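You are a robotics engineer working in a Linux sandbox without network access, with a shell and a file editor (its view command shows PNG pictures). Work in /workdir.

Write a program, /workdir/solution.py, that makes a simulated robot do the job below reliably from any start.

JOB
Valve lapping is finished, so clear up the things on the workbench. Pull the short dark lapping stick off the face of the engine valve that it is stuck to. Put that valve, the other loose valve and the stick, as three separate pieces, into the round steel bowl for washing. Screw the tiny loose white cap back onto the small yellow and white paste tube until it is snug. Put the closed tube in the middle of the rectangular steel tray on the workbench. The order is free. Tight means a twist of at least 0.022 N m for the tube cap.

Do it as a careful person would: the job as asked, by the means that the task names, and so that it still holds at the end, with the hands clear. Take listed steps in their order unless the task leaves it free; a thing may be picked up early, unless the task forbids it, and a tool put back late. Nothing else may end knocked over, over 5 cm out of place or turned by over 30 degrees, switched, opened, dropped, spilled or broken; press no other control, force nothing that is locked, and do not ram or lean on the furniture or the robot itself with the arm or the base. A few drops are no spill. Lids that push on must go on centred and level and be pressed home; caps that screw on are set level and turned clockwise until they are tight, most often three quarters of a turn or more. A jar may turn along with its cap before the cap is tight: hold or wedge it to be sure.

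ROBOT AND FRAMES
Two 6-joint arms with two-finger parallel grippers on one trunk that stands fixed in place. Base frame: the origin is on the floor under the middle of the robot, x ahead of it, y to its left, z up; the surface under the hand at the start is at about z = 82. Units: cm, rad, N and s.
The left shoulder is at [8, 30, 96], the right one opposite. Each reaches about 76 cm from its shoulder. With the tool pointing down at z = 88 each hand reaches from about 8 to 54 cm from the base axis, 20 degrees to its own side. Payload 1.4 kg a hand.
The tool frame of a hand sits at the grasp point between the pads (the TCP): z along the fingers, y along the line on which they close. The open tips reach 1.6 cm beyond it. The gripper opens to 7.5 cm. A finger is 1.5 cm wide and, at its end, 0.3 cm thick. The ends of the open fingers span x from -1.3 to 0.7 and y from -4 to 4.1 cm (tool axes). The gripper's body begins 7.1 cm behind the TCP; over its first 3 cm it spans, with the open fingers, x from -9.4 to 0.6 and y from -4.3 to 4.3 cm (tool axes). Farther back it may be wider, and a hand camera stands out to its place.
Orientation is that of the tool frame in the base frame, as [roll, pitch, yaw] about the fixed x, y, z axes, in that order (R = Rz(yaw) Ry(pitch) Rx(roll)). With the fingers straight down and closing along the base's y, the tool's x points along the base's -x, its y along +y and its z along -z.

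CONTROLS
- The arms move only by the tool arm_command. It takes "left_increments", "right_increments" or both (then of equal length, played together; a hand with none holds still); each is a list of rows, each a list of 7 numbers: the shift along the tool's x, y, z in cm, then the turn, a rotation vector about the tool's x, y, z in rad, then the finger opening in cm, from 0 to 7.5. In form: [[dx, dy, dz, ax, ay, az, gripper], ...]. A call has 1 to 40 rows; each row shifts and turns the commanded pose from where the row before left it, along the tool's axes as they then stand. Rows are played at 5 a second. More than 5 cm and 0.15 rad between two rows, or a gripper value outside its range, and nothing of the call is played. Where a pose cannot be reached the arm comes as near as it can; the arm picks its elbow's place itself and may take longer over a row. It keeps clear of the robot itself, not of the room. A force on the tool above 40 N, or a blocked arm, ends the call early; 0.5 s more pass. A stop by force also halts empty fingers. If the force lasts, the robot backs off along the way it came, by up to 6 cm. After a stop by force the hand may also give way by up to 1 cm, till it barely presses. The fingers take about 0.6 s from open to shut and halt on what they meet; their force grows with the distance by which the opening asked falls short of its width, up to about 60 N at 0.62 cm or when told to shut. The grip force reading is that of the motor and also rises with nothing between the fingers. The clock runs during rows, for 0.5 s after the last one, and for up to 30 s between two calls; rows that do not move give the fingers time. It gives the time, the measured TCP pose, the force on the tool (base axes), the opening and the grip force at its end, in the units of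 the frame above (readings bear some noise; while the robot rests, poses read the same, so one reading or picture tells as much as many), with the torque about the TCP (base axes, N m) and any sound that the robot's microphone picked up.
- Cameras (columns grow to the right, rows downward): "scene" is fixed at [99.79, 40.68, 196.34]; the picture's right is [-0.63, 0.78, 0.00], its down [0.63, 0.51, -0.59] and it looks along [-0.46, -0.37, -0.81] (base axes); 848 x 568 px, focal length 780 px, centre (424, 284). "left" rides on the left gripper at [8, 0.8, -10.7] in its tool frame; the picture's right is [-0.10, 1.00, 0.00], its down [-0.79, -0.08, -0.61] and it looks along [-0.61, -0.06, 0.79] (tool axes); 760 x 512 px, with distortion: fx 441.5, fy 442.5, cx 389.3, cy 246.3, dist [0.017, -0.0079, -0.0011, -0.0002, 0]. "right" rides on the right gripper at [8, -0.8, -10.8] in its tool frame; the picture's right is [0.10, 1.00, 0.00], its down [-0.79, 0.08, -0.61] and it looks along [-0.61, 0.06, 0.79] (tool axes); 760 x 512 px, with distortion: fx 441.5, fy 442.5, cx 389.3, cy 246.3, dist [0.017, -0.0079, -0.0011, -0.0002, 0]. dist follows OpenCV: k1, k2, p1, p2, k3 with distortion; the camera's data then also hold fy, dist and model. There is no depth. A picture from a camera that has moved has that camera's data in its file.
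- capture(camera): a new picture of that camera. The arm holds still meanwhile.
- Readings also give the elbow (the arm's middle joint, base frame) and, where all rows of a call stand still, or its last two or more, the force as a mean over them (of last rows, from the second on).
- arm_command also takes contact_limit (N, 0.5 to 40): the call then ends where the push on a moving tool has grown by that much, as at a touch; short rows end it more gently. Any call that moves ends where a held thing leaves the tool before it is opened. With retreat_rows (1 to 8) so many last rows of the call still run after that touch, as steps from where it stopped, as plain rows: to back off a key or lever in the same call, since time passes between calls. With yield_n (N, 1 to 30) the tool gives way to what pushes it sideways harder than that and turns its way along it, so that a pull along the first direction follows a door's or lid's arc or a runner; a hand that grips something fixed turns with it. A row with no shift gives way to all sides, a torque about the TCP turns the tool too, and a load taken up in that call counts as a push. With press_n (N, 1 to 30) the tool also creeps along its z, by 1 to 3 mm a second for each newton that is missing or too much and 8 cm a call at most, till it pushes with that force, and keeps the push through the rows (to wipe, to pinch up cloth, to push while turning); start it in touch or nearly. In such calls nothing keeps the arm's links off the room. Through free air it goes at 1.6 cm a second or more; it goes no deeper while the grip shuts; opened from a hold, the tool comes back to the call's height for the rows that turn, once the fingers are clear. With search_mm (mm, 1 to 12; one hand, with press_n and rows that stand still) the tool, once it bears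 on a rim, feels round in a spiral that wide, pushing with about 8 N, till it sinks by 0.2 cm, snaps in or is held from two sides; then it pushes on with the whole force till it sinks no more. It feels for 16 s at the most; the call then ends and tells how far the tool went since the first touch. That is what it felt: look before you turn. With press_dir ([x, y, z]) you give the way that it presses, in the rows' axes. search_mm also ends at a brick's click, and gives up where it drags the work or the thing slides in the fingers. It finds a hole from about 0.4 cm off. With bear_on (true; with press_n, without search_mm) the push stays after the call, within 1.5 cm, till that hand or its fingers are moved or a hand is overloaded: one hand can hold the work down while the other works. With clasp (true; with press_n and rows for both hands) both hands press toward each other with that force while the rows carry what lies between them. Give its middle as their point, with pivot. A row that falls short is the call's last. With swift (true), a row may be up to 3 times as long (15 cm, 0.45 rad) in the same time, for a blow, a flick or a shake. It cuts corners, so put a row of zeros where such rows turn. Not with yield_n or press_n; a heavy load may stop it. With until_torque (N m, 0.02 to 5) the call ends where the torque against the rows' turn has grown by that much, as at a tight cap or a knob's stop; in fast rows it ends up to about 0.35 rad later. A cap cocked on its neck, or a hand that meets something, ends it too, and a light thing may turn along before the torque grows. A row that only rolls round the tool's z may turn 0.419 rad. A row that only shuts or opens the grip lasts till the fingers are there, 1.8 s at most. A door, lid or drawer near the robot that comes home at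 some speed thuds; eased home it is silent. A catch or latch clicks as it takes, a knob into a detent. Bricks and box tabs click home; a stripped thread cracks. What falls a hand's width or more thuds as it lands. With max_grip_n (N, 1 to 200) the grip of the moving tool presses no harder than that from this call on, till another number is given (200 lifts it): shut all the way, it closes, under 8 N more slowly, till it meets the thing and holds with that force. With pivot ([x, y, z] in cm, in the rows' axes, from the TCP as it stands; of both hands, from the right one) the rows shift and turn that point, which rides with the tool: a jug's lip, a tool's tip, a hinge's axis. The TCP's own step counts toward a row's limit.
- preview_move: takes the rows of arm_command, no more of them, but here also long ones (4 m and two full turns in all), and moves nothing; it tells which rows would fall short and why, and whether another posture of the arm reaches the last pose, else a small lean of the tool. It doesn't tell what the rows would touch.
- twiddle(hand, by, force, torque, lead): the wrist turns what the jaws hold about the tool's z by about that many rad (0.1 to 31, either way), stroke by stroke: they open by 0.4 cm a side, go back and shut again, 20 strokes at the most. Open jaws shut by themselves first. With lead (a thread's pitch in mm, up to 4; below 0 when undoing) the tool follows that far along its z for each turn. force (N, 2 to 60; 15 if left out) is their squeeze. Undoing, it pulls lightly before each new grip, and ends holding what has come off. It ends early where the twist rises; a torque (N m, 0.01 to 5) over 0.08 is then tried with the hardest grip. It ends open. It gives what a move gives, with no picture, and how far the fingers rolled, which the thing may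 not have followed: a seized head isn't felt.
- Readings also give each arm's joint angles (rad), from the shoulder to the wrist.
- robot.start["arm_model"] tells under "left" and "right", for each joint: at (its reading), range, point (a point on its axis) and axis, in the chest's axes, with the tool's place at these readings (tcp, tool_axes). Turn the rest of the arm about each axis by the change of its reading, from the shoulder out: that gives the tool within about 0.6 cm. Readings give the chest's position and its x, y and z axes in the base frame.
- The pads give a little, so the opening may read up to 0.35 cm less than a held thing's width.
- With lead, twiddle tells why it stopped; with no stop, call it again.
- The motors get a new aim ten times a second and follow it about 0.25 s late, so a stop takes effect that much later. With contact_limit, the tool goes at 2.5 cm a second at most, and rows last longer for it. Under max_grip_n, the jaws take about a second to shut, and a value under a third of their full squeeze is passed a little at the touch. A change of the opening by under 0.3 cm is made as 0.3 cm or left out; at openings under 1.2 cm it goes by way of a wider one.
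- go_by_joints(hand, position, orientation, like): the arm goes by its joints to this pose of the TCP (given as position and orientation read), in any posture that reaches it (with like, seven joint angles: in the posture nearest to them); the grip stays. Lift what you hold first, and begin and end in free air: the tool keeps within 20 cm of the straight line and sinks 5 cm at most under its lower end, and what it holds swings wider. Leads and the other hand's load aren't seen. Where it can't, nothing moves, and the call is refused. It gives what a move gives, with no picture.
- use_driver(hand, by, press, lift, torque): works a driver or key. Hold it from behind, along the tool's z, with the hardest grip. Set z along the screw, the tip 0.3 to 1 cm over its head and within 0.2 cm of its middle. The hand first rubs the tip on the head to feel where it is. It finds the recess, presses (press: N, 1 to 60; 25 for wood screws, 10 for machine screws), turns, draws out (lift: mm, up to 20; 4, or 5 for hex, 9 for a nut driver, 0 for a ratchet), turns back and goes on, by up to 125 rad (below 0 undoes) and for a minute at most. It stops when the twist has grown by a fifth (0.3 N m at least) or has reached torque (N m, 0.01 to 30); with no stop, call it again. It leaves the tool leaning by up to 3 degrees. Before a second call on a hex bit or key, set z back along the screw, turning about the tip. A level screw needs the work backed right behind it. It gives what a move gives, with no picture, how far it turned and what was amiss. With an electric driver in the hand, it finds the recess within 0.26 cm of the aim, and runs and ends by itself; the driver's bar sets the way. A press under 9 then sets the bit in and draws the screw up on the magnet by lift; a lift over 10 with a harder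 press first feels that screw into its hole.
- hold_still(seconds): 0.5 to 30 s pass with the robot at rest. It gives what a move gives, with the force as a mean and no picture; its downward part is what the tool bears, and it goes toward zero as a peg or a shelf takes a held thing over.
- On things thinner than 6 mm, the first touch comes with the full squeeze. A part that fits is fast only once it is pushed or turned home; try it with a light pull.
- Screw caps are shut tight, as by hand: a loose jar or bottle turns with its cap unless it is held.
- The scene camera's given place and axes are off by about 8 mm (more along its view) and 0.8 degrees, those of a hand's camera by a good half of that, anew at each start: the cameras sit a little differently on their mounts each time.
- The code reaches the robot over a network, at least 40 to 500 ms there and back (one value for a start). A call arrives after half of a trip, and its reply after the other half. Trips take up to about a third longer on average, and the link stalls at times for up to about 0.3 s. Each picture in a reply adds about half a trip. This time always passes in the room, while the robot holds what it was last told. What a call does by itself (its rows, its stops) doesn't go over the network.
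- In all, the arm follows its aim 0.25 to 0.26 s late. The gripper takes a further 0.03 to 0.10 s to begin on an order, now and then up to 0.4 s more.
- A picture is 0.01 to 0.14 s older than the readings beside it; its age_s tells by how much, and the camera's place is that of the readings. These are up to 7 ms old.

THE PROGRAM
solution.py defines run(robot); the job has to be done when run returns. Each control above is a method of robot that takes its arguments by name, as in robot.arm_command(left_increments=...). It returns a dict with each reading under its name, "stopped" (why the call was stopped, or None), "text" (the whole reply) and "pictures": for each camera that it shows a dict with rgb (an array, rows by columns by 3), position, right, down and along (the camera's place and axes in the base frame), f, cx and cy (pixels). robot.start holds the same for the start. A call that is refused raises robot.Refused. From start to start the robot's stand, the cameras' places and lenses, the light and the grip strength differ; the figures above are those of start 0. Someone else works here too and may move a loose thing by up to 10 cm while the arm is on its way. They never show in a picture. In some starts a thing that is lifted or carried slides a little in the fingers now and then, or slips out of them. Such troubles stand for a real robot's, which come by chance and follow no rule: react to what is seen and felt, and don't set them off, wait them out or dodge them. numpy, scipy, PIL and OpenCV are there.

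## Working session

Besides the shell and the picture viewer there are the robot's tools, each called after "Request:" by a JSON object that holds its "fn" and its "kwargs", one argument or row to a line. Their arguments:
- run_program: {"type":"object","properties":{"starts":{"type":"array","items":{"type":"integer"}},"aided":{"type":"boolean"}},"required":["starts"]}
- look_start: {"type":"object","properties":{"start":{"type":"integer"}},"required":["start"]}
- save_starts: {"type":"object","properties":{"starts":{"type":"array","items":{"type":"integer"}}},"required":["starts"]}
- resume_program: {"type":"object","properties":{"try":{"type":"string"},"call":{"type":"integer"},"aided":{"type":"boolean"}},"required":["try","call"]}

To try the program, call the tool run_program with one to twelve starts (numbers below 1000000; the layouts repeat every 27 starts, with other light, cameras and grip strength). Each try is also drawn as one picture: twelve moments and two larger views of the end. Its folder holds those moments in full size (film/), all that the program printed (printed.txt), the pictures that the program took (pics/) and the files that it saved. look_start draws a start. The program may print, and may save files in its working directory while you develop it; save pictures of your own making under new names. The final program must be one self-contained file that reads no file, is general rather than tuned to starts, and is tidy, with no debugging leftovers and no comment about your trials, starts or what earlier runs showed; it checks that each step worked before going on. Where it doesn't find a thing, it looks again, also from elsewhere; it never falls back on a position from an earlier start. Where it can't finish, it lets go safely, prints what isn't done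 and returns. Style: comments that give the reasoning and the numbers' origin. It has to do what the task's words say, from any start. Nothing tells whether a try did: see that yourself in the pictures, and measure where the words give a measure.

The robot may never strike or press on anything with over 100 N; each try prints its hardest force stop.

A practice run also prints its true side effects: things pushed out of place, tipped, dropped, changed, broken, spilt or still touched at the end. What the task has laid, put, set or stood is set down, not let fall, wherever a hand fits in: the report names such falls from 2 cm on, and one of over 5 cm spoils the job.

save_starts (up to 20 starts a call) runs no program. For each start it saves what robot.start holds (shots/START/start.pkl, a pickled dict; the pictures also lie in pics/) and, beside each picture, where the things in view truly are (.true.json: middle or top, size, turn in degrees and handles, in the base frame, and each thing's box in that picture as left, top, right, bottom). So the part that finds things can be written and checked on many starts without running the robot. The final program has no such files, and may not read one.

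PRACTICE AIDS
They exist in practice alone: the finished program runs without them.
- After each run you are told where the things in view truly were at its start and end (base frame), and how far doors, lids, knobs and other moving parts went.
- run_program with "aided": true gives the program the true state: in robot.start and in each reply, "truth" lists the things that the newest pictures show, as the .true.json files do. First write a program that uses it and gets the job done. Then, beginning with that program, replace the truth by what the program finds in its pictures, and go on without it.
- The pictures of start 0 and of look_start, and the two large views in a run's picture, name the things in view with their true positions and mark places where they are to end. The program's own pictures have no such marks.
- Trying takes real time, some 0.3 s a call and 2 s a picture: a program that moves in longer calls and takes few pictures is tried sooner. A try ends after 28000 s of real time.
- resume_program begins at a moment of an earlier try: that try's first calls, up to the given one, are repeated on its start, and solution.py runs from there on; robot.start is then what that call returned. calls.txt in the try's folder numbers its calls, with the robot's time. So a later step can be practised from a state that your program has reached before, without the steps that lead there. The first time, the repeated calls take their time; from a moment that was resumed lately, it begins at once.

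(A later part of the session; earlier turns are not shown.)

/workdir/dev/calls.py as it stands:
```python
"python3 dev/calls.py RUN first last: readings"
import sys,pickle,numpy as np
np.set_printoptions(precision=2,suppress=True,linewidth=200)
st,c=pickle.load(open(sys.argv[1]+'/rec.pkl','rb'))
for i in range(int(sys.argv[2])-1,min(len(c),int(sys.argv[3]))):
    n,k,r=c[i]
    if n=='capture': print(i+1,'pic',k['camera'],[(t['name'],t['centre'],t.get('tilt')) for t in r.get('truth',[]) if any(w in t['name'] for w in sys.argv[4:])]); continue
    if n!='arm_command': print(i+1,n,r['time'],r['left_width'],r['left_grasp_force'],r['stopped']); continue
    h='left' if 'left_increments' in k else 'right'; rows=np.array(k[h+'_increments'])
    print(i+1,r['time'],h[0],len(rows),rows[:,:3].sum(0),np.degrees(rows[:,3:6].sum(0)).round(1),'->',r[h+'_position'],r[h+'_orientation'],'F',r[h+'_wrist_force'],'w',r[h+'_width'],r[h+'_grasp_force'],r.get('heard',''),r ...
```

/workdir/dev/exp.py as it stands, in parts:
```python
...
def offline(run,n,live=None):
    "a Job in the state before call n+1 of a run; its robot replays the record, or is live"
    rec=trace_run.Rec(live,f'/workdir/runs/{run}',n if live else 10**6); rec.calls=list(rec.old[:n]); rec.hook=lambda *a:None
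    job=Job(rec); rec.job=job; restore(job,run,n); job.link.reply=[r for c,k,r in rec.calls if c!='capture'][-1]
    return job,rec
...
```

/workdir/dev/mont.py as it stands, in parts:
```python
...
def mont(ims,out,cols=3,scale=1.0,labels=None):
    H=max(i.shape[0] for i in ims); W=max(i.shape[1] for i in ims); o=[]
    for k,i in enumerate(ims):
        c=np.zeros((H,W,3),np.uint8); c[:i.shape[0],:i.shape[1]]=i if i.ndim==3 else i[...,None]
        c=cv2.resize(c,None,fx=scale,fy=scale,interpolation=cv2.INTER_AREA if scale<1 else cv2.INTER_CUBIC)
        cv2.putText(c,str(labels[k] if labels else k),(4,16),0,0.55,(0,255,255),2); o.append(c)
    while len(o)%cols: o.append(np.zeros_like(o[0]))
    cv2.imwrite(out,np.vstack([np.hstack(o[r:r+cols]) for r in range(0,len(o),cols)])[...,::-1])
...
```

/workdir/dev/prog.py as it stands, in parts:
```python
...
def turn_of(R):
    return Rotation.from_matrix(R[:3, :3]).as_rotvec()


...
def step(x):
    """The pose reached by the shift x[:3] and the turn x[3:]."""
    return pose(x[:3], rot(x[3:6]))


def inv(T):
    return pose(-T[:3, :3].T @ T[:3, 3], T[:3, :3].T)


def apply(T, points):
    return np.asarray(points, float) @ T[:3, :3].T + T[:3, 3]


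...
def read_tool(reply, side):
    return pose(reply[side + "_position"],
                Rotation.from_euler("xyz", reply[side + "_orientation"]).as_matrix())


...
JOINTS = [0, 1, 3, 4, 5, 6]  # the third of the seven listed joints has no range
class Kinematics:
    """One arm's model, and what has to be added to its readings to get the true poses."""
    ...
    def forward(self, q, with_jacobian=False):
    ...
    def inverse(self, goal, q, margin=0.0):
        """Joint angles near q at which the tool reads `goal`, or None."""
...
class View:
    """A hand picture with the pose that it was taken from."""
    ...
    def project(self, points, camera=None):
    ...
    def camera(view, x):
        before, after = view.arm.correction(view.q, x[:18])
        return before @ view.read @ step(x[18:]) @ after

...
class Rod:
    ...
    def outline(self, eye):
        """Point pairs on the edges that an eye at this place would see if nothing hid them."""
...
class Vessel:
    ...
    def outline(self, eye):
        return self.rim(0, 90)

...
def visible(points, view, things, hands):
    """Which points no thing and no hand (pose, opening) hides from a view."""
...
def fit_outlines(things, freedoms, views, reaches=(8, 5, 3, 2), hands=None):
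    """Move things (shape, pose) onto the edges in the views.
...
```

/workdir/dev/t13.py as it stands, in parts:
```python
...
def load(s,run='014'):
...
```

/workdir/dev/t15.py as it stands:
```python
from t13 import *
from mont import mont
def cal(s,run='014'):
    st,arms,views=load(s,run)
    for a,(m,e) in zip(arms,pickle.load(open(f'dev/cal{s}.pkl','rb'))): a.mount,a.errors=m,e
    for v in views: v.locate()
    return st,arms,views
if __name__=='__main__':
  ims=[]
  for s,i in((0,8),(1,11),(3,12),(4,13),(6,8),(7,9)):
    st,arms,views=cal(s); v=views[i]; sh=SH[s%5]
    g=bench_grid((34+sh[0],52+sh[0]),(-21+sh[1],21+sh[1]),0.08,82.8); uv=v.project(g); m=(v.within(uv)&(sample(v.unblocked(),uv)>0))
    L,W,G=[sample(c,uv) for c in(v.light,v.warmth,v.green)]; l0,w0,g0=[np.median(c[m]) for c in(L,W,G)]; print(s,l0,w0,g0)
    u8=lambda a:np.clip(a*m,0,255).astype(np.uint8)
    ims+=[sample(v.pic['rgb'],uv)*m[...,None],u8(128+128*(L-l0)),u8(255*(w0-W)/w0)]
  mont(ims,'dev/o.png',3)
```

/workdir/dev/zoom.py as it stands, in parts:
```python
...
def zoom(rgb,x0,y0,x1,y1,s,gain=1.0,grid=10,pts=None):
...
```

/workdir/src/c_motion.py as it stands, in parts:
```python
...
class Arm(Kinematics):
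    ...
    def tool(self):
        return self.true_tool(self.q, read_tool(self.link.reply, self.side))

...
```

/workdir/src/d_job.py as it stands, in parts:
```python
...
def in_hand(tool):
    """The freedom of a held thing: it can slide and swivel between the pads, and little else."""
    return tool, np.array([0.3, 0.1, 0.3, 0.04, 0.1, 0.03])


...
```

```bash
cd /workdir; cat dev/t21.py dev/zoom.py dev/mont.py; python3 - <<'E'
import pickle
st,c=pickle.load(open('/workdir/runs/019_start3/rec.pkl','rb'))
print([ (i+1,k['camera']) for i,(n,k,r) in enumerate(c) if n=='capture'][-8:])
r=c[138][2]; print(r.keys()); print([t for t in r['truth'] if 'tube' in t['name']])
E
```

```text
from t15 import *
from b_things import *
from t16 import show
INIT={BOWL:(58,18,0),TRAY:(56,-22,90),TUBE:(40.3,-19.2,-99),PAIR:(44,6.9,-23),LOOSE_VALVE:(42.8,12.1,88),CAP:(40.2,0.2,0)}
OFF=[(0.1,.6),(-1.5,1.3),(-.5,.4),(.3,0),(1,-1),(0,.1),(.3,-.2),(.5,-.7)]
def draw(v,shape,T,size=260,others=()):
    P=apply(T,shape.outline(apply(inv(T),v.camera[:3,3])))[:,0]; k=visible(P,v,[(shape,T)],[])&(sample(v.layers,v.project(P))[:,3]>.99)
    return show(v,[v.project(P[k])],size) if k.mean()>(.3 if shape is CAP else .45) else None
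if __name__=='__main__':
  res={}; ims=[]
  for s in range(8):
    st,arms,views=cal(s); out=[]
    for sh,(x,y,h) in INIT.items():
        T=pose([x+SH[s%5][0]+OFF[s][0],y+SH[s%5][1]+OFF[s][1],82],rot(np.radians(h)*UP))@sh.rest
        a=apply(T,sh.anchor); pl=np.array([[a[0]+dx,a[1]+dy,np.radians(h+dh)] for dx in np.arange(-1.2,1.3,.15) for dy in np.arange(-1.2,1.3,.15) for dh in ((-4,-2,0,2,4) if len(sh.headings)>1 else (0,))])
        T=lying(sh,*pl[likeness(sh,pl,views).argmax()]); F,sp=on_bench(T); sp=np.array([.5,.5,.2,.03,.03,.15]) if isinstance(sh,Rod) and sh is not CAP else np.array([.5,.5,.2,.003,.003,.15])
        (T2,),(q,)=fit_outlines([(sh,T)],[(F,sp)],views); res[s,sh.name]=T2
        out.append('%s %.2f %.2f z%.2f h%.1f p%.3f q%.2f'%(sh.name[:4],*(T2-T)[:2,3],T2[2,3]-82,np.degrees(heading_of(T2)),T2[2,0],q))
        if s in(0,7):
            d=[draw(v,sh,T2) for v in sorted(views,key=lambda v:np.linalg.norm(v.camera[:3,3]-T2[:3,3]))]; ims+=[i for i in d if i is not None][:3]
    print(s,' | '.join(out),flush=True)
  pickle.dump(res,open('dev/poses.pkl','wb')); mont(ims,'dev/o.png',6)
import cv2,numpy as np
def zoom(rgb,x0,y0,x1,y1,s,gain=1.0,grid=10,pts=None):
    a=np.clip(rgb[y0:y1,x0:x1]*gain,0,255).astype(np.uint8); a=cv2.resize(a,None,fx=s,fy=s,interpolation=cv2.INTER_CUBIC)
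    if grid:
        for x in range(-(-x0//grid)*grid,x1,grid):
            u=int((x-x0+.5)*s); cv2.line(a,(u,0),(u,6),(255,255,0),1); cv2.putText(a,str(x),(u-12,30),0,0.35,(255,255,0),1)
            for y in range(-(-y0//grid)*grid,y1,grid): a[int((y-y0+.5)*s),u]=(0,255,255)
        for y in range(-(-y0//grid)*grid,y1,grid):
            v=int((y-y0+.5)*s); cv2.line(a,(0,v),(6,v),(255,255,0),1); cv2.putText(a,str(y),(8,v+4),0,0.35,(255,255,0),1)
    for k,P in enumerate(pts or []):
        for u,v in np.reshape(P,(-1,2)):
            if np.isfinite(u+v) and abs(u)+abs(v)<1e4: cv2.circle(a,(int((u-x0+.5)*s*16),int((v-y0+.5)*s*16)),16,[(0,255,0),(255,0,0),(0,128,255)][k%3],-1,cv2.LINE_AA,4)
    return a
import sys,pickle,cv2,numpy as np
def mont(ims,out,cols=3,scale=1.0,labels=None):
    H=max(i.shape[0] for i in ims); W=max(i.shape[1] for i in ims); o=[]
    for k,i in enumerate(ims):
        c=np.zeros((H,W,3),np.uint8); c[:i.shape[0],:i.shape[1]]=i if i.ndim==3 else i[...,None]
        c=cv2.resize(c,None,fx=scale,fy=scale,interpolation=cv2.INTER_AREA if scale<1 else cv2.INTER_CUBIC)
        cv2.putText(c,str(labels[k] if labels else k),(4,16),0,0.55,(0,255,255),2); o.append(c)
    while len(o)%cols: o.append(np.zeros_like(o[0]))
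    cv2.imwrite(out,np.vstack([np.hstack(o[r:r+cols]) for r in range(0,len(o),cols)])[...,::-1])
if __name__=='__main__':
    d=pickle.load(open(sys.argv[1]+'/data.pkl','rb'))['shots']
    idx=eval(sys.argv[2]) if len(sys.argv)>2 else range(len(d))
    mont([d[i]['rgb'] for i in idx],'/workdir/dev/o.png',int(sys.argv[3]) if len(sys.argv)>3 else 3,float(sys.argv[4]) if len(sys.argv)>4 else 0.6,[f"{i} {d[i]['cam']} {d[i]['tag']}" for i in idx])
[(111, 'left'), (117, 'left'), (122, 'right'), (126, 'right'), (134, 'left'), (135, 'right'), (138, 'left'), (139, 'right')]
dict_keys(['stopped', 'text', 'taken', 'truth', 'pictures'])
[{'name': 'valve paste tube', 'centre': [34.3, 2.2, 92.0], 'size': [1.9, 3.9, 6.2], 'yaw': -62.0, 'tilt': 21, 'foot_top_z': [88.6, 95.4]}, {'name': 'tube cap', 'centre': [33.4, 2.8, 96.2], 'size': [1.5, 1.4, 0.9], 'yaw': -107.0, 'tilt': 21, 'foot_top_z': [95.4, 97.0]}]
```

```bash
cd /workdir
cat > dev/held.py <<'E'
import sys; sys.path.insert(0,'/workdir/dev')
from exp import *
from zoom import zoom
from mont import mont
def state(run,n):
    "job before call n+1 where calls n+1,n+2 are captures; returns job, views (with rgb)"
    job,rec=offline(run,n); views=[]
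    for c,k,r in rec.old[n:n+2]:
        if c!='capture': break
        arm=job.left if k['camera']=='left' else job.right; v=View(r['pictures'][arm.side],arm,arm.q,arm.width); v.rgb=r['pictures'][arm.side]['rgb']; v.truth=r.get('truth'); views.append(v)
    return job,views
def overlay(v,things,hands=None,half=110,s=2,gain=1.3,at=None):
    pts=[]
    for sh,T in things:
        P=apply(T,sh.outline(apply(inv(T),v.camera[:3,3])))[:,0]; k=visible(P,v,things,hands or []); pts.append(v.project(P[k]))
    c=(np.vstack(pts).mean(0) if at is None else v.project(at)).astype(int); x0=np.clip(c[0]-half,0,760-2*half); y0=np.clip(c[1]-half,0,512-2*half)
    return zoom(v.rgb,x0,y0,x0+2*half,y0+2*half,s,gain,0,pts)
if __name__=='__main__':
    ims=[]
    for run,n in eval(sys.argv[1]):
        job,views=state(run,n); hands=[(a.tool,a.width) for a in job.arms]
        things=[(a.load,a.tool@a.grip) for a in job.arms if a.load]
        P,f=fit_outlines(things,[in_hand(a.tool) for a in job.arms if a.load],views,(10,6,3,2),hands); print(f)
        for th in (things,[(s,T) for (s,_),T in zip(things,P)]): ims+=[overlay(v,th,hands,100,2) for v in views]
    mont(ims,'/workdir/dev/o.png',4)
E
python3 dev/held.py "[('019_start3',133),('019_start3',137),('019_start6',133)]"
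```

```text
[0.77 0.64]
[0.83 0.58]
[0.4  0.79]
```

View /workdir/dev/o.png

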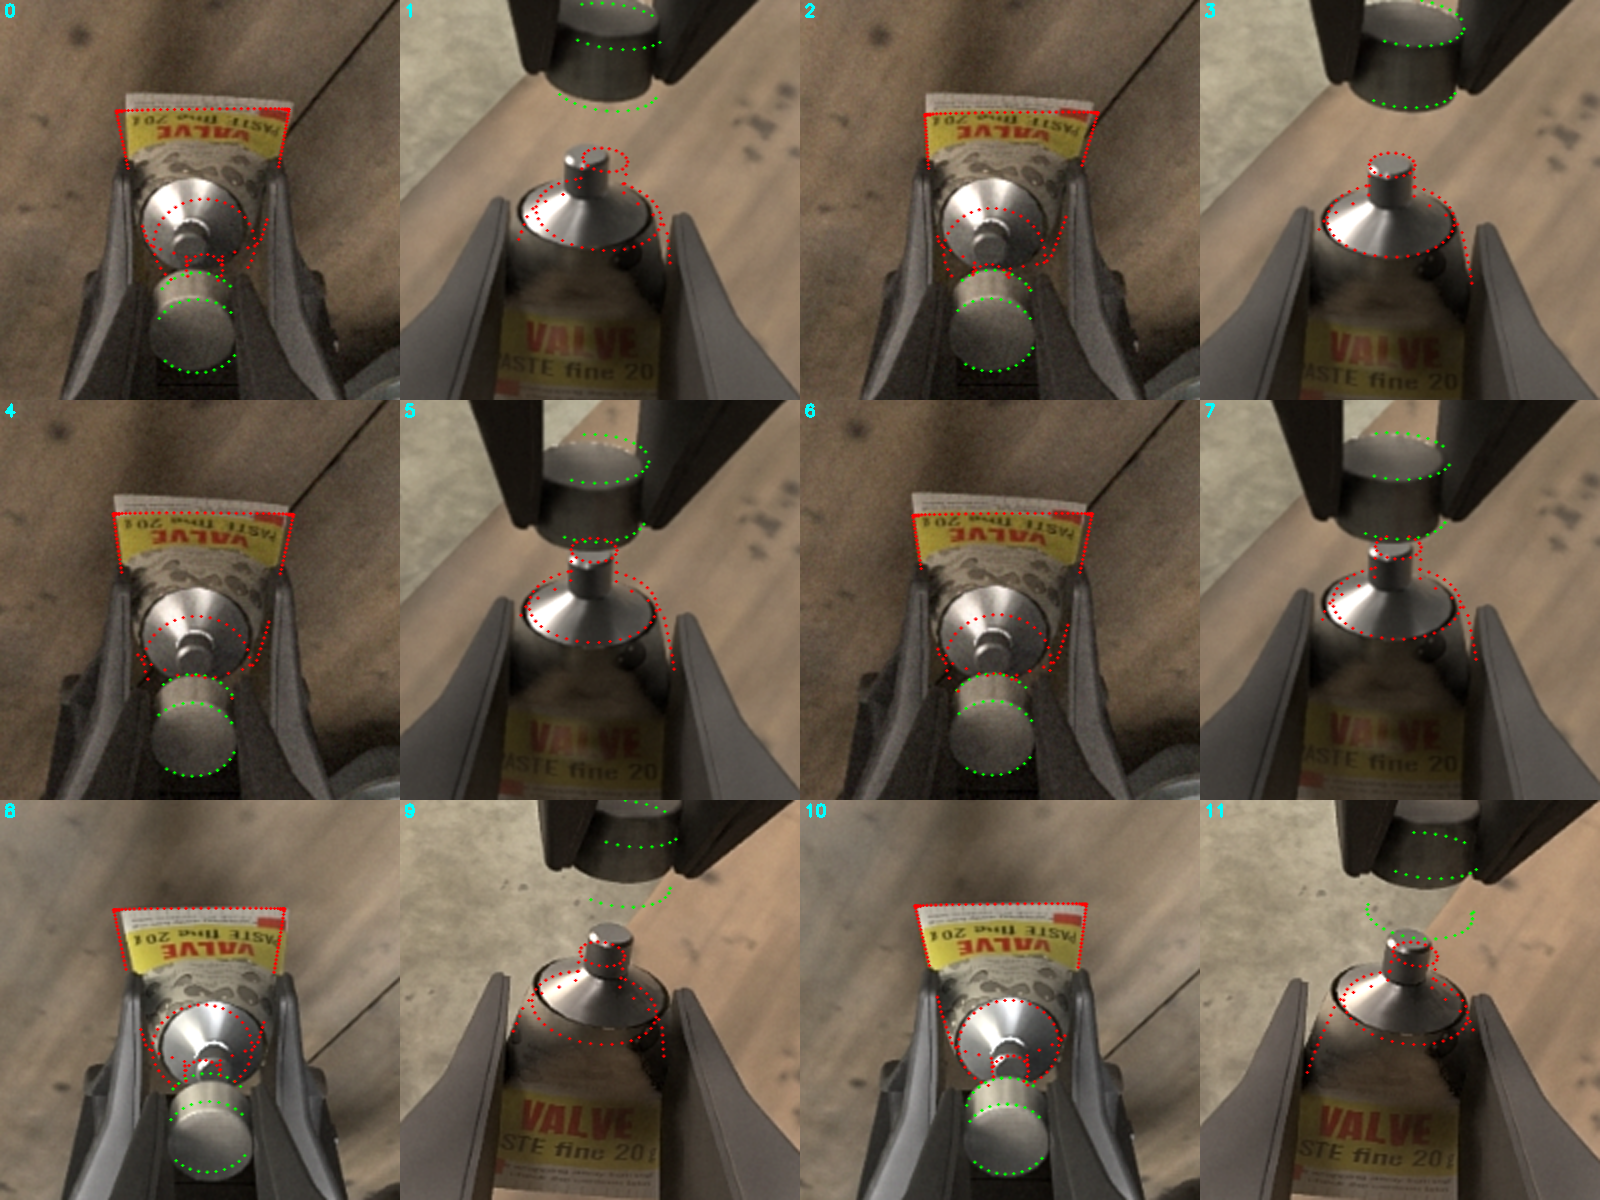

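```bash
cd /workdir; python3 dev/calls.py runs/019_start2 130 162 tube | cut -c1-220; python3 dev/calls.py runs/019_start3 140 152 tube | cut -c1-220
```

```text
130 245.7 l 15 [ -9.49 -27.92 -11.64] [ 12.9 -16.6  55. ] -> [33.26, 3.71, 100.76] [-3.081, 0.384, 2.175] F [0.1, -0.3, -1.9] w 1.4 8.5  
131 246.7 l 2 [0.13 0.21 3.55] [ 0.5  1.1 -0.2] -> [33.99, 2.65, 98.61] [-3.079, 0.389, 2.17] F [-1.2, 0.5, 1.7] w 1.4 8.3  
132 247.5 l 1 [ 0.17 -0.03 -0.17] [-0.2 -0.3 -0.1] -> [33.77, 2.79, 97.93] [-3.077, 0.38, 2.169] F [1.6, -1.3, -0.3] w 1.4 9.3  
133 248.3 l 1 [-0.24  0.09 -0.72] [-0.3 -0.6 -0.3] -> [33.78, 2.89, 98.21] [-3.077, 0.384, 2.175] F [0.9, -0.4, -0.8] w 1.4 8.2  
134 249.1 l 1 [-0.14 -0.03  0.02] [0.  0.1 0.4] -> [33.81, 2.76, 98.54] [-3.08, 0.389, 2.171] F [-1.0, 2.2, -1.9] w 1.4 8.0  
135 249.9 l 1 [0.16 0.16 0.35] [ 0.1  0.4 -0.1] -> [33.83, 2.83, 98.5] [-3.079, 0.388, 2.173] F [-1.3, 0.0, -0.2] w 1.4 7.9  
136 250.7 l 1 [0.01 0.02 0.31] [0.1 0.2 0.2] -> [33.88, 2.85, 98.47] [-3.081, 0.388, 2.17] F [-2.6, 2.1, -1.4] w 1.4 8.4  
137 pic left [('valve paste tube', [35.2, 1.6, 92.2], 21), ('tube cap', [34.3, 3.1, 96.9], 19)]
138 pic right [('valve paste tube', [35.2, 1.6, 92.2], 21), ('tube cap', [34.3, 3.1, 96.9], 19)]
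139 252.2 l 1 [ 0.04 -0.01  1.11] [0.3 0.3 0.2] -> [34.22, 2.51, 97.62] [-3.079, 0.382, 2.168] F [-1.2, 0.4, 1.1] w 1.4 8.8  
140 253.1 l 1 [ 0.03 -0.11 -0.26] [-0.2 -0.6 -0.1] -> [34.15, 2.48, 97.24] [-3.079, 0.382, 2.168] F [-1.0, -0.2, -1.7] w 1.4 8.6  
141 253.8 l 1 [-0.08 -0.02 -0.65] [-0.1 -0.4 -0.1] -> [34.02, 2.73, 97.25] [-3.075, 0.372, 2.169] F [-0.9, 0.0, -1.9] w 1.4 8.6  
142 254.7 l 1 [-0.48 -0.04 -0.38] [-0.5 -1.3 -0. ] -> [34.16, 2.46, 98.12] [-3.084, 0.401, 2.171] F [4.1, -1.4, -0.2] w 1.4 8.2  
143 255.5 l 1 [0.81 0.1  1.25] [0.8 2.4 0.2] -> [34.18, 2.49, 97.87] [-3.079, 0.398, 2.168] F [1.0, -0.5, 2.8] w 1.4 8.7  
144 256.3 l 1 [0.4  0.   0.45] [-0.2  1.4 -0.1] -> [33.9, 2.59, 96.96] [-3.075, 0.367, 2.166] F [-5.0, 4.6, -1.4] w 1.4 8.6  
145 257.1 l 1 [-0.62  0.27 -1.08] [-0.7 -2.1 -0.3] -> [34.07, 2.68, 97.08] [-3.075, 0.372, 2.171] F [-0.5, -0.2, -2.0] w 1.4 8.6  
146 257.9 l 1 [-0.38 -0.21 -0.66] [-0.3 -1.1  0.3] -> [34.19, 2.7, 97.95] [-3.086, 0.393, 2.172] F [4.5, -4.5, 1.1] w 1.4 8.7  
147 pic left [('valve paste tube', [35.2, 1.6, 92.2], 21), ('tube cap', [34.6, 2.9, 96.3], 20)]
148 pic right [('valve paste tube', [35.2, 1.6, 92.2], 21), ('tube cap', [34.6, 2.9, 96.3], 20)]
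149 260.8 l 8 [ 0.09  0.19 -0.1 ] [  1.5  -0.2 -50.2] -> [34.36, 2.71, 98.32] [-2.782, 0.209, 3.063] F [-0.2, -0.1, -1.0] w 1.4 8.8  
150 261.6 l 1 [0.49 0.38 1.36] [-1.4  1.1  0.2] -> [34.28, 2.63, 97.62] [-2.791, 0.211, 3.06] F [0.9, 0.5, 3.4] w 1.4 8.1  
151 262.4 l 1 [0.18 0.21 0.35] [-0.3  1.3 -0.2] -> [34.18, 2.71, 96.84] [-2.801, 0.183, 3.058] F [-4.3, 2.9, -1.8] w 1.4 8.7  
152 263.2 l 1 [-0.3  -0.48 -1.29] [ 0.9 -2.2  0.8] -> [34.17, 2.75, 97.37] [-2.801, 0.199, 3.058] F [0.1, 0.2, -2.5] w 1.4 8.8  
153 264.1 l 1 [-0.11 -0.12 -0.05] [ 0.8 -0.1  0. ] -> [34.15, 2.69, 97.56] [-2.793, 0.201, 3.054] F [-1.9, 1.6, -2.3] w 1.4 8.3  
154 264.9 l 1 [0.02 0.2  0.33] [-0.5  0.2 -0.6] -> [34.31, 2.59, 97.61] [-2.786, 0.209, 3.061] F [4.1, -2.6, 1.5] w 1.4 8.4  
155 265.6 l 1 [0.2  0.28 0.34] [-0.9  1.   0.1] -> [34.01, 2.86, 97.47] [-2.798, 0.194, 3.059] F [-1.7, 1.2, 0.2] w 1.4 9.1  
156 266.5 l 1 [-0.27 -0.13  0.4 ] [ 0.2 -0.3  0.3] -> [34.17, 2.66, 97.26] [-2.799, 0.199, 3.058] F [-3.3, 3.1, -1.3] w 1.4 8.6  
157 267.3 l 1 [-0.1   0.02 -0.3 ] [ 0.5 -0.  -0. ] -> [34.35, 2.65, 97.37] [-2.795, 0.199, 3.056] F [-5.4, 3.2, -1.9] w 1.4 8.4  
158 268.1 l 1 [ 0.16 -0.13 -0.33] [ 0.2 -0.5 -0.1] -> [34.37, 2.59, 97.47] [-2.789, 0.208, 3.058] F [6.9, -4.2, 2.0] w 1.4 8.5  
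159 269.7 l 5 [0.18 0.19 2.07] [-0.6  0.9 -0.2] -> [34.41, 2.31, 96.9] [-2.782, 0.21, 3.061] F [-0.3, 1.1, 4.2] w 1.4 8.9  
160 274.3 l 20 [-0.58 -0.58 -0.7 ] [ -3.   -1.8 135.5] -> [34.1, 1.92, 96.31] [2.733, 0.073, 0.661] F [2.9, -2.4, 3.0] w 1.4 8.4  
161 275.9 l 5 [ 0.16  0.06 -2.1 ] [ 0.1  0.  -0.3] -> [34.0, 2.39, 97.27] [2.737, 0.07, 0.662] F [0.9, -1.2, -5.0] w 1.43 9.1  
162 277.0 l 2 [-0.02 -0.25  1.51] [ 0.9 -0.  -0.1] -> [33.88, 2.28, 97.09] [2.74, 0.068, 0.658] F [-4.3, 4.4, -2.0] w 1.4 8.9  
140 275.1 l 8 [-0.16  0.13 -0.05] [  0.8   0.  -50.5] -> [33.57, 3.67, 97.41] [-2.857, 0.197, -3.136] F [3.3, -2.7, 2.2] w 1.41 12.3  
141 276.2 l 1 [ 0.38 -0.03  0.74] [-2.8  0.6 -0.6] -> [33.25, 3.7, 97.13] [-2.885, 0.192, -3.119] F [-2.5, 2.3, -1.0] w 1.41 13.0  
142 277.2 l 1 [-0.16 -0.21  0.13] [-0.2  0.   0.2] -> [33.37, 3.41, 97.01] [-2.894, 0.19, -3.123] F [-1.9, 2.8, -2.8] w 1.41 12.5  
143 278.1 l 1 [-0.29 -0.01 -0.66] [ 1.2 -1.   0. ] -> [33.42, 3.47, 97.05] [-2.892, 0.191, -3.12] F [-1.9, 1.2, -2.8] w 1.41 13.0  
144 279.3 l 1 [-0.1  -0.14 -0.57] [ 0.9 -0.6  0.4] -> [33.42, 3.52, 97.57] [-2.883, 0.204, -3.122] F [0.5, -0.5, -0.7] w 1.41 12.4  
145 280.5 l 1 [0.14 0.13 0.72] [-0.6  1.  -0.3] -> [33.61, 3.39, 97.58] [-2.874, 0.208, -3.121] F [1.6, -0.5, 1.7] w 1.41 12.3  
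146 281.9 l 1 [0.47 0.28 0.58] [-1.4  1.3 -0.3] -> [33.34, 3.42, 97.01] [-2.89, 0.19, -3.128] F [-0.2, -0.2, 1.4] w 1.41 12.5  
147 283.4 l 1 [-0.32 -0.01 -0.62] [ 0.5 -1.1 -0.4] -> [33.42, 3.52, 97.05] [-2.89, 0.187, -3.115] F [2.4, -2.0, 0.8] w 1.41 12.6  
148 284.7 l 1 [-0.13 -0.26 -0.51] [ 0.8 -1.1  1.1] -> [33.41, 3.47, 97.43] [-2.883, 0.201, -3.121] F [1.4, -0.8, -1.0] w 1.41 13.0  
149 285.7 l 1 [0.04 0.11 0.38] [-0.3  0.7 -0.1] -> [33.49, 3.53, 97.43] [-2.883, 0.202, -3.124] F [-1.9, 1.2, -0.6] w 1.41 12.1  
150 287.4 l 5 [0.15 0.   1.96] [-0.5  0.6 -0.1] -> [33.64, 3.18, 96.54] [-2.883, 0.204, -3.128] F [-0.1, 0.3, 3.7] w 1.41 13.0  
151 292.7 l 20 [ 0.15 -0.13 -0.7 ] [ -1.6  -1.8 135.3] -> [33.53, 3.33, 96.17] [2.807, 0.025, 0.775] F [2.0, -1.1, 1.3] w 1.41 12.8  
152 294.5 l 5 [ 0.02 -0.05 -2.09] [ 0.1  0.  -0. ] -> [33.05, 3.8, 97.51] [2.81, 0.025, 0.772] F [0.1, -1.0, -1.8] w 1.41 12.6  
```

```bash
cd /workdir; cat > dev/t28.py <<'E'
import sys; sys.path.insert(0,'/workdir/dev')
from exp import *
np.set_printoptions(precision=1,suppress=True,linewidth=200)
def series(run,side):
    st,c=pickle.load(open(f'/workdir/runs/{run}/rec.pkl','rb')); K=Kinematics(st,side); C=read_tool(st,side); q=np.array(st[side+'_joint angles'])[JOINTS]; out=[]
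    for i,(n,k,r) in enumerate(c):
        if n!='arm_command': continue
        rows=k.get(side+'_increments',[])
        for row in rows: C=C@step(row)
        M=read_tool(r,side); q=np.array(r[side+'_joint angles'])[JOINTS]
        if r['stopped']: C=M
        qm=K.inverse(M,q,-.3); qc=K.inverse(C,q,-.3)
        if qm is None or qc is None: continue
        for _ in range(3):
            for goal,x in((M,qm),(C,qc)):
                T,J=K.forward(x,True); x+=np.linalg.solve(J,np.r_[goal[:3,3]-T[:3,3],turn_of(goal@inv(T))])
        out.append((i+1,len(rows),qc,qm,q))
    return out
if __name__=='__main__':
    o=series(sys.argv[1],sys.argv[2])
    for a,b in zip(o,o[1:]):
        if int(sys.argv[3])<=b[0]<=int(sys.argv[4]) and b[1]: print(b[0],b[1],'dc',1e3*(b[2]-a[2]),'dm',1e3*(b[3]-a[3]),'e',1e3*(b[2]-b[3]))
E
python3 dev/t28.py 019_start2 left 127 175
```

```text
130 15 dc [ 699.7 -141.  -418.6  225.  -160.3 -235.7] dm [ 733.3 -207.9 -309.4  186.7  -99.6 -202.4] e [ -32.4   99.3 -214.4  157.9  -49.1  -28.8]
131 2 dc [  10.5   39.2   80.1 -100.5   -0.2   10.5] dm [  6.6  38.8  37.2 -80.7  -2.5   1.8] e [ -28.4   99.6 -171.4  138.2  -46.9  -20.2]
132 1 dc [ -0.5 -15.1  17.2  -8.5   2.    2.6] dm [  1.2  -2.2  28.2 -16.7   0.1  -0.6] e [ -30.2   86.7 -182.4  146.4  -45.   -16.9]
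133 1 dc [ -3.9  -5.5 -21.1  16.1   1.6   3.4] dm [-2.3 -6.3 -2.2  4.   0.4  3.8] e [ -31.8   87.6 -201.2  158.4  -43.8  -17.3]
134 1 dc [  2.5   6.9 -11.    5.4   0.9  -5.4] dm [  2.6  -0.3 -11.9   6.7   1.4  -0.8] e [ -32.    94.7 -200.4  157.1  -44.3  -21.9]
135 1 dc [-3.6  5.5  7.6 -5.4 -2.1 -3.3] dm [-2.  -0.3  1.8 -0.3 -0.8 -0.1] e [ -33.6  100.4 -194.6  152.   -45.6  -25.1]
136 1 dc [ 1.1  6.6  2.3 -4.5 -0.6 -2.9] dm [-0.6  0.8  0.1 -0.8  0.7 -3.3] e [ -31.9  106.3 -192.4  148.3  -46.9  -24.6]
139 1 dc [  4.7  14.6  21.  -29.3  -1.5   0.3] dm [  0.4  24.5   0.9 -18.8  -1.2  -2.1] e [ -27.5   96.4 -172.3  137.8  -47.1  -22.1]
140 1 dc [  1.1 -15.9  13.8  -9.1   0.7   4.6] dm [  1.8  -1.4  17.  -15.8   0.6   1.7] e [ -28.3   81.9 -175.5  144.5  -47.1  -19.3]
141 1 dc [ -2.6  -9.5 -11.2  14.   -0.8  -0. ] dm [-3.2 -0.2 -1.9 13.1 -2.4 -3.1] e [ -27.6   72.6 -184.8  145.4  -45.5  -16.3]
142 1 dc [  2.9 -10.1  -3.6 -11.8   4.6   8.1] dm [  3.7 -17.6  -6.2  -7.5   4.4   8.2] e [ -28.5   80.2 -182.3  141.1  -45.3  -16.3]
143 1 dc [ -1.4  27.   15.1   3.   -4.1 -12.6] dm [-3.   3.9  4.2 -3.2 -6.4 -6. ] e [ -26.9  103.2 -171.4  147.3  -42.9  -22.8]
144 1 dc [ 4.  11.2  3.   7.8 10.8  2.1] dm [ 4.6 18.6  6.2  6.2  3.9 -0.3] e [ -27.5   95.8 -174.6  148.9  -36.   -20.4]
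145 1 dc [ -8.1 -19.4 -15.9  -2.3   0.2   3.9] dm [-5.1 -2.4 -0.8 -1.7 -1.2  0.3] e [ -30.5   78.7 -189.7  148.4  -34.7  -16.7]
146 1 dc [  4.6 -13.9  -8.3   1.2   1.7   2.9] dm [ -0.  -18.9  -6.3   1.9   6.4   3. ] e [ -25.9   83.6 -191.8  147.7  -39.5  -16.9]
149 8 dc [-109.3  -15.3   58.   -24.9  -54.2  771.9] dm [-108.2  -12.1   35.   -15.8  -57.   765.8] e [ -27.    80.5 -168.8  138.7  -36.6  -10.8]
150 1 dc [ 11.8  17.7  27.3 -17.4  14.3   0.5] dm [  6.7   2.4  22.3 -22.3  10.    2.2] e [ -21.8   95.8 -163.9  143.6  -32.3  -12.6]
151 1 dc [-3.1 15.6 -5.5 12.8 -8.5 -4.5] dm [-2.9 22.3 -1.5  8.4 -6.8 -0.6] e [ -22.1   89.1 -167.8  148.   -34.   -16.4]
152 1 dc [  1.9 -32.8  -7.2  -3.3   6.6  -2.6] dm [  2.9 -14.4  -1.9   2.6   8.8  -0. ] e [ -23.1   70.7 -173.2  142.1  -36.3  -19. ]
153 1 dc [ -3.9  -1.4   1.7  -7.8 -12.8  -2.2] dm [-1.1 -3.2 -1.3 -0.4 -7.6 -4.5] e [ -25.8   72.5 -170.3  134.8  -41.4  -16.7]
154 1 dc [-0.7  5.   6.5 -4.3  5.2  8.5] dm [ -0.8  -3.5   4.9 -12.8   0.1   5.2] e [ -25.7   81.  -168.6  143.2  -36.3  -13.3]
155 1 dc [ 1.2 13.8 -5.7 14.9  5.3 -5.1] dm [-0.1  1.4 -0.1 17.8  2.2 -0.5] e [ -24.4   93.4 -174.2  140.4  -33.2  -17.9]
156 1 dc [  1.6  10.4  -1.8 -14.9  -0.7  -2.5] dm [  3.3   6.6  -0.2 -10.4   4.1   1.2] e [ -26.1   97.2 -175.7  135.9  -37.9  -21.6]
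157 1 dc [-6.7 -3.8 -3.8  3.9 -9.7 -5. ] dm [-4.3  4.8 -9.6  3.8 -5.6 -5.6] e [ -28.5   88.5 -169.9  135.9  -42.   -21.1]
158 1 dc [  2.8 -16.7  11.   -4.8   2.3   7.6] dm [  0.9  -8.    8.4 -11.5   0.2   1.7] e [ -26.6   79.8 -167.3  142.6  -39.9  -15.2]
159 5 dc [ 11.2  29.6  36.7 -50.4   4.6  10. ] dm [  3.5   3.4  20.5 -30.4  -2.7   6.5] e [ -18.8  106.1 -151.   122.6  -32.6  -11.7]
160 20 dc [  211.2  -223.7   272.   -129.8    93.7 -2153.3] dm [  226.   -167.4   253.6  -126.4   111.3 -2139.4] e [ -33.6   49.8 -132.6  119.2  -50.2  -25.6]
161 5 dc [-13.  -24.9 -49.3  77.2  -4.3  -7. ] dm [ -5.5 -17.  -20.6  42.    1.1  -5.6] e [ -41.2   41.9 -161.2  154.4  -55.6  -27. ]
162 2 dc [  6.5  25.7  23.8 -34.3   2.4   5.4] dm [ 5.2  2.8  3.3 -3.2  2.4  0.1] e [ -39.8   64.8 -140.7  123.3  -55.6  -21.7]
163 2 dc [-0. -0. -0.  0. -0. -0.] dm [-2.7 -0.1 -0.8 -5.9 -3.1 -1.1] e [ -37.2   64.8 -139.9  129.2  -52.5  -20.6]
164 2 dc [-10.7  18.5 -88.5 112.8 -21.1 -10.4] dm [ -4.5   6.2 -65.5  99.7 -21.6  -3.9] e [ -43.3   77.1 -162.9  142.3  -52.   -27.1]
165 1 dc [ -2.7  -5.  -10.5   4.7  13.7  -0.2] dm [ -4.1   0.3 -12.6  10.    7.1  -0.5] e [ -41.9   71.8 -160.8  137.   -45.4  -26.8]
166 13 dc [-105.3  216.2 -310.2  121.   -43.1 1387.7] dm [-115.9  185.4 -278.3  107.   -46.1 1375.1] e [ -31.4  102.7 -192.6  151.   -42.4  -14.2]
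169 8 dc [-99.9 -41.4  59.1 -29.2 -32.2 775.1] dm [-100.6  -23.1   40.   -20.3  -37.3  775.8] e [ -30.7   84.4 -173.5  142.   -37.4  -15. ]
170 2 dc [ -5.3  29.9  75.5 -67.5 -19.  -14. ] dm [ -5.5  22.7  52.5 -56.7 -16.2  -8. ] e [ -30.5   91.6 -150.5  131.3  -40.1  -21. ]
171 2 dc [ 0.  0. -0.  0.  0.  0.] dm [ -2.9   1.   12.9 -14.  -11.1  -1. ] e [ -27.5   90.6 -163.4  145.2  -29.   -20. ]
172 20 dc [  207.4  -211.6   246.7   -99.5    71.  -2155.6] dm [  215.7  -167.1   221.1   -90.7    93.2 -2144.1] e [ -35.9   46.1 -137.8  136.5  -51.2  -31.5]
173 2 dc [ 0.  0. -0. -0.  0.  0.] dm [ 0.3 -6.3  3.8 -0.5  0.   0.7] e [ -36.2   52.4 -141.6  137.   -51.2  -32.1]
174 2 dc [-18.4 -12.7 -52.7  73.3 -22.3 -18.2] dm [-10.4 -23.4 -28.5  69.2 -17.2 -20.2] e [ -44.2   63.1 -165.8  141.2  -56.4  -30.2]
175 1 dc [  0.1   2.7 -11.3  -9.4   5.2  13. ] dm [ -0.9   0.2 -15.6  -4.2   1.1   5.2] e [ -43.2   65.6 -161.5  135.9  -52.3  -22.4]
```

```bash
cd /workdir; python3 dev/t28.py 019_start2 left 1 128 | cut -c1-190 | awk 'NR%1==0' | sed 's/dm.*\] e/e/' | head -75; python3 - <<'E'
import pickle
st,c=pickle.load(open('/workdir/runs/019_start2/rec.pkl','rb'))
print(c[108][2]['text'])
E
```

```text
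14 9 dc [ 297.  -478.8  174.3  209.2   25.3  306.2] e [-0.2 -7.4  2.9  6.1  3.3  5.4]
16 22 dc [   47.8   777.   -896.7   -58.3   100.6 -1505. ] e [ 3.3 10.3 -2.6 -2.   5.2 -7.6]
18 11 dc [ 404.3 -482.   600.2 -148.5 -155.3  104.1] e [  0.4 -14.6  12.1  -8.9  -5.3   0.8]
20 24 dc [  48.2  124.9 -193.7  298.7   55.5 1751. ] e [  1.4  11.5 -10.9   5.2   1.3   2.6]
22 16 dc [ -54.7  102.2  -21.5 -145.5  -60.4 1051.5] e [-3.6  8.5  2.8 -8.9 -1.3  5.4]
24 18 dc [ -300.5  -275.    665.8  -810.5  -646.3 -1206.4] e [ -5.1  -6.5   6.6  -9.3 -11.6  -8.6]
26 14 dc [-454.2 -242.  -152.2  853.6  672.7 -509.8] e [ -1.8 -10.3  -3.    8.3   7.7  -8.5]
27 23 dc [   98.7   604.5  -370.   -175.5  -380.4 -1507.9] e [  3.5   6.5  -1.4 -10.9  -4.   -3.8]
29 2 dc [   0.4   23.6   86.4 -128.7   -3.2   13.8] e [ 0.1 10.6  6.7 -7.2 -5.8  4.7]
30 1 dc [-8.4  3.3  5.3  8.  -1.8  0.5] e [-3.7 12.  -1.5  5.  -5.3  0.6]
31 2 dc [  3.2  17.   16.5 -37.6   1.3 -10.1] e [-2.1 11.6  6.7 -6.6 -1.7 -2.8]
32 1 dc [-0.7 -0.2  7.7 -6.6  7.   6.3] e [-2.1 10.7  6.2 -5.4  1.2  1.1]
34 2 dc [ 0.  0.  0. -0.  0.  0.] e [-0.8 10.8  5.9 -9.9  1.4  1.3]
35 4 dc [  0.1 -55.9 -56.1  90.1  -0.    0.1] e [ -2.1 -15.2 -10.7   6.8  -0.5  -0.2]
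36 21 dc [ -14.4  381.1 -816.5  -84.   590.1 1353.9] e [-4.2  7.9 -0.1 -4.   5.6 -0.4]
38 6 dc [-10.5 168.7 -52.3  17.6 -14.7  -5.1] e [ -5.   27.7 -29.5  17.3  -3.2  -3.8]
39 3 dc [ -0.5  15.7  22.1 -34.1  -1.2  -0.7] e [-4.1 19.5 -9.5  3.6 -1.5 -4.8]
40 2 dc [ 0. -0.  0. -0.  0.  0.] e [ -4.9  20.4 -15.5   7.3  -3.2  -3.4]
41 3 dc [  0.5   3.3 -74.   71.4   0.    2. ] e [-3.6 14.3 -7.2  7.3 -1.5 -2.7]
42 5 dc [  10.2 -219.4  139.1  -65.8   19.1   -6.3] e [  0.8  -7.4 -11.1   1.4   2.5  -4. ]
44 12 dc [ 196.  -516.   968.6 -242.6 -319.   -16.7] e [ 1.8 -8.   0.8 -3.  -7.5 -3.7]
46 3 dc [  10.4   68.7   81.4 -122.2    6.2   24.5] e [ 4.7 17.9 -5.3  1.9  2.9  2.9]
47 2 dc [  2.3  21.3  16.9 -37.4  10.8  -4. ] e [  0.3  12.3   9.  -13.3   3.8  -2.3]
48 1 dc [-10.3 -13.8  14.  -15.1  -8.4  -6.9] e [-3.8  2.7 10.4 -9.7 -1.1 -7.9]
50 2 dc [-0.  0. -0.  0. -0. -0.] e [-5.2  5.8  3.5  2.7 -3.5 -7.8]
51 4 dc [ -0.1 -54.  -54.4  94.8  -0.1  -0.2] e [ -4.6 -13.  -10.4   0.2  -2.6  -7.8]
52 15 dc [ 222.2  -94.1  488.5 -786.7 -515.3  983.1] e [  3.6   8.3   4.1 -12.8 -10.2   6.3]
53 1 dc [  5.   -8.3  10.9 -11.6  -3.1  11.7] e [  5.2   0.7   7.4 -16.8  -7.    9.5]
72 15 dc [-502.1 -131.5 -142.6  740.3  574.1 -843.7] e [ -5.5  11.  -12.    7.2   3.6  -9.8]
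81 13 dc [  -21.1   754.3 -1427.6   437.5   -95.8   151.9] e [ -5.   14.  -10.8  11.4  -6.3   4.1]
83 6 dc [  6.9 169.9 -52.4  10.6   6.8   2.8] e [  1.9  23.3 -32.2  18.8   2.4   0.2]
84 2 dc [  4.6   6.1  28.3 -40.9   8.5 -10. ] e [ 1.  17.5 -8.7  4.4  7.  -5.7]
85 1 dc [ -6.9 -11.4  17.3  -7.4   0.7   0.2] e [-2.2  3.2  6.1  1.7  4.4 -4. ]
86 1 dc [  2.2 -18.7  14.1  -2.3  -6.2   3.9] e [ -1.5   6.2 -21.3  26.8   0.6  -1. ]
87 2 dc [-0. -0. -0.  0.  0. -0.] e [ -1.1   6.1 -22.   27.5   0.8  -0.7]
88 2 dc [  -0.5   46.2 -117.9  103.8    0.2    2.6] e [  0.7  14.1 -13.    7.4   1.5   1.9]
89 5 dc [   2.1 -230.3  150.2  -89.2   -8.5    3.8] e [  1.2 -16.8  11.9 -14.1   2.3   4.5]
91 17 dc [ 666.  -584.3 1097.7 -322.5  116.1 -112.3] e [ 4.7 -7.6 -2.   2.1  6.5 -5.4]
93 3 dc [  1.5 119.4  -5.7 -87.4  -4.4  14.8] e [ 3.8 11.7 -8.2 -8.3  2.6  0.3]
94 1 dc [ -1.4 -10.5  -2.8 -10.2  -3.4  -5.3] e [ 1.1  2.4 -2.8 -9.  -0.8 -0.3]
95 3 dc [ -4.4  23.6  31.4 -43.2  -3.5   6. ] e [-0.  15.5  4.3 -5.3 -2.   5.2]
96 1 dc [3.8 6.6 3.5 8.8 2.4 2.3] e [ 0.5 10.7  9.9 -3.2  0.5  6.1]
98 2 dc [ 0.  0. -0. -0.  0. -0.] e [ 0.3 11.9  8.1 -0.6 -0.4  4.1]
99 4 dc [ -0.6 -64.1 -53.4  90.2  -0.2  -0.6] e [  0.6  -8.5 -14.2   8.    1.3   2.3]
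100 17 dc [-639.9  451.8 -934.1  330.5 -175.3  -68.1] e [-3.5 14.  -9.3  2.3 -4.9  0.2]
102 6 dc [  3.6 175.5 -57.8   0.7  10.6   3.4] e [ -1.4  22.7 -18.3   8.7   2.4   0.3]
103 3 dc [ -0.2   8.6  35.4 -40.    2.5  -4.1] e [-1.7 22.5 -9.9 21.4  2.1 -2.3]
104 1 dc [-0.5  0.2  3.8 24.9 -4.4 -0.6] e [-2.7 19.3  1.1 24.5 -2.9 -3. ]
105 1 dc [-1.6 -7.2 10.3 -6.5 -5.9 -0.7] e [-3.1 11.2 14.8 15.1 -6.2 -2.6]
106 1 dc [ 1.4 -9.3 13.3 -7.   0.4  1. ] e [-3.6 16.6  0.7 29.9 -7.6 -1.7]
107 1 dc [ -2.8  19.2 -13.6  20.1  -3.6   0.8] e [ -1.8  35.4 -14.1  37.7  -3.1  -2. ]
108 1 dc [  7.9  10.1 -13.7   3.2  14.   -1.6] e [ 1.7 31.8 -3.7 23.   6.8 -1.2]
109 2 dc [-0.  0. -0.  0.  0. -0.] e [ 3.5 32.8 -0.4 30.1  9.1 -3.4]
110 2 dc [  1.4  -9.2 -48.   53.3   4.7  -0.4] e [   5.5   91.4 -194.5  180.4   13.    -2.5]
111 6 dc [   0.2    0.5 -352.2  237.6   -3.9    4. ] e [   3.5  207.8 -428.7  271.8    5.7   -0.9]
113 12 dc [443.5 -10.7 231.6 311.3 125.4   2.1] e [  -8.7  140.6 -256.9  195.3  -15.7  -11.9]
115 3 dc [   4.3  -52.1  223.7 -178.4    3.4  -11.8] e [  -4.7   85.8 -164.3  142.1  -13.   -10.1]
116 3 dc [  3.3  -2.   58.8 -56.8   2.8  16.8] e [  -3.5   81.7 -145.5  131.   -12.5   -4.4]
118 2 dc [-0.  0.  0. -0.  0. -0.] e [  -6.    82.8 -148.3  134.8  -16.5   -4.9]
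119 4 dc [  -1.9  -16.6 -116.   110.6   -0.1   -1.5] e [  -8.7   81.5 -205.5  164.5  -19.7   -7.2]
120 11 dc [-469.1 -490.3  829.6 -342.2   19.9    2.5] e [  -0.6   30.5 -103.6  120.    11.6    4.6]
time: 205.9
left_position: [61.66, 26.24, 85.11]
left_orientation: [-2.955, 0.433, 3.104]
left_wrist_force: [-0.2, 0.0, -0.1]
left_mean force: [-0.17, 0.12, 0.33]
left_ft_torque: [-0.01, -0.02, -0.01]
left_width: 1.56
left_grasp_force: 0.1
left_joint angles: [0.01, 1.03, 0.0, 0.826, 0.859, 1.372, -0.026]
left_elbow: [30.6, 29.68, 109.6]
left hand out of reach, approached as far as the arm can: row 1 (row 1: the arm can't take that pose from this posture; short by 0.0 cm and 0.07 rad)
right_position: [30.92, -29.96, 98.53]
right_orientation: [3.136, 0.101, 3.142]
right_wrist_force: [0.4, 0.5, 0.0]
right_mean force: [0.76, -0.06, 0.04]
right_ft_torque: [0.03, -0.03, -0.01]
right_width: 1.59
right_grasp_force: 0.0
right_joint angles: [-0.002, -0.012, 0.0, 1.805, 1.248, 1.566, -0.002]
right_elbow: [7.69, -30.01, 122.39]
left joints allow a turn about the tool's z of: [2.094, -2.094]
chest position: [0.0, -0.02, 96.0]
chest axes: [[1.0, 0.0, 0.0], [0.0, 1.0, 0.0], [0.0, 0.0, 1.0]]
```

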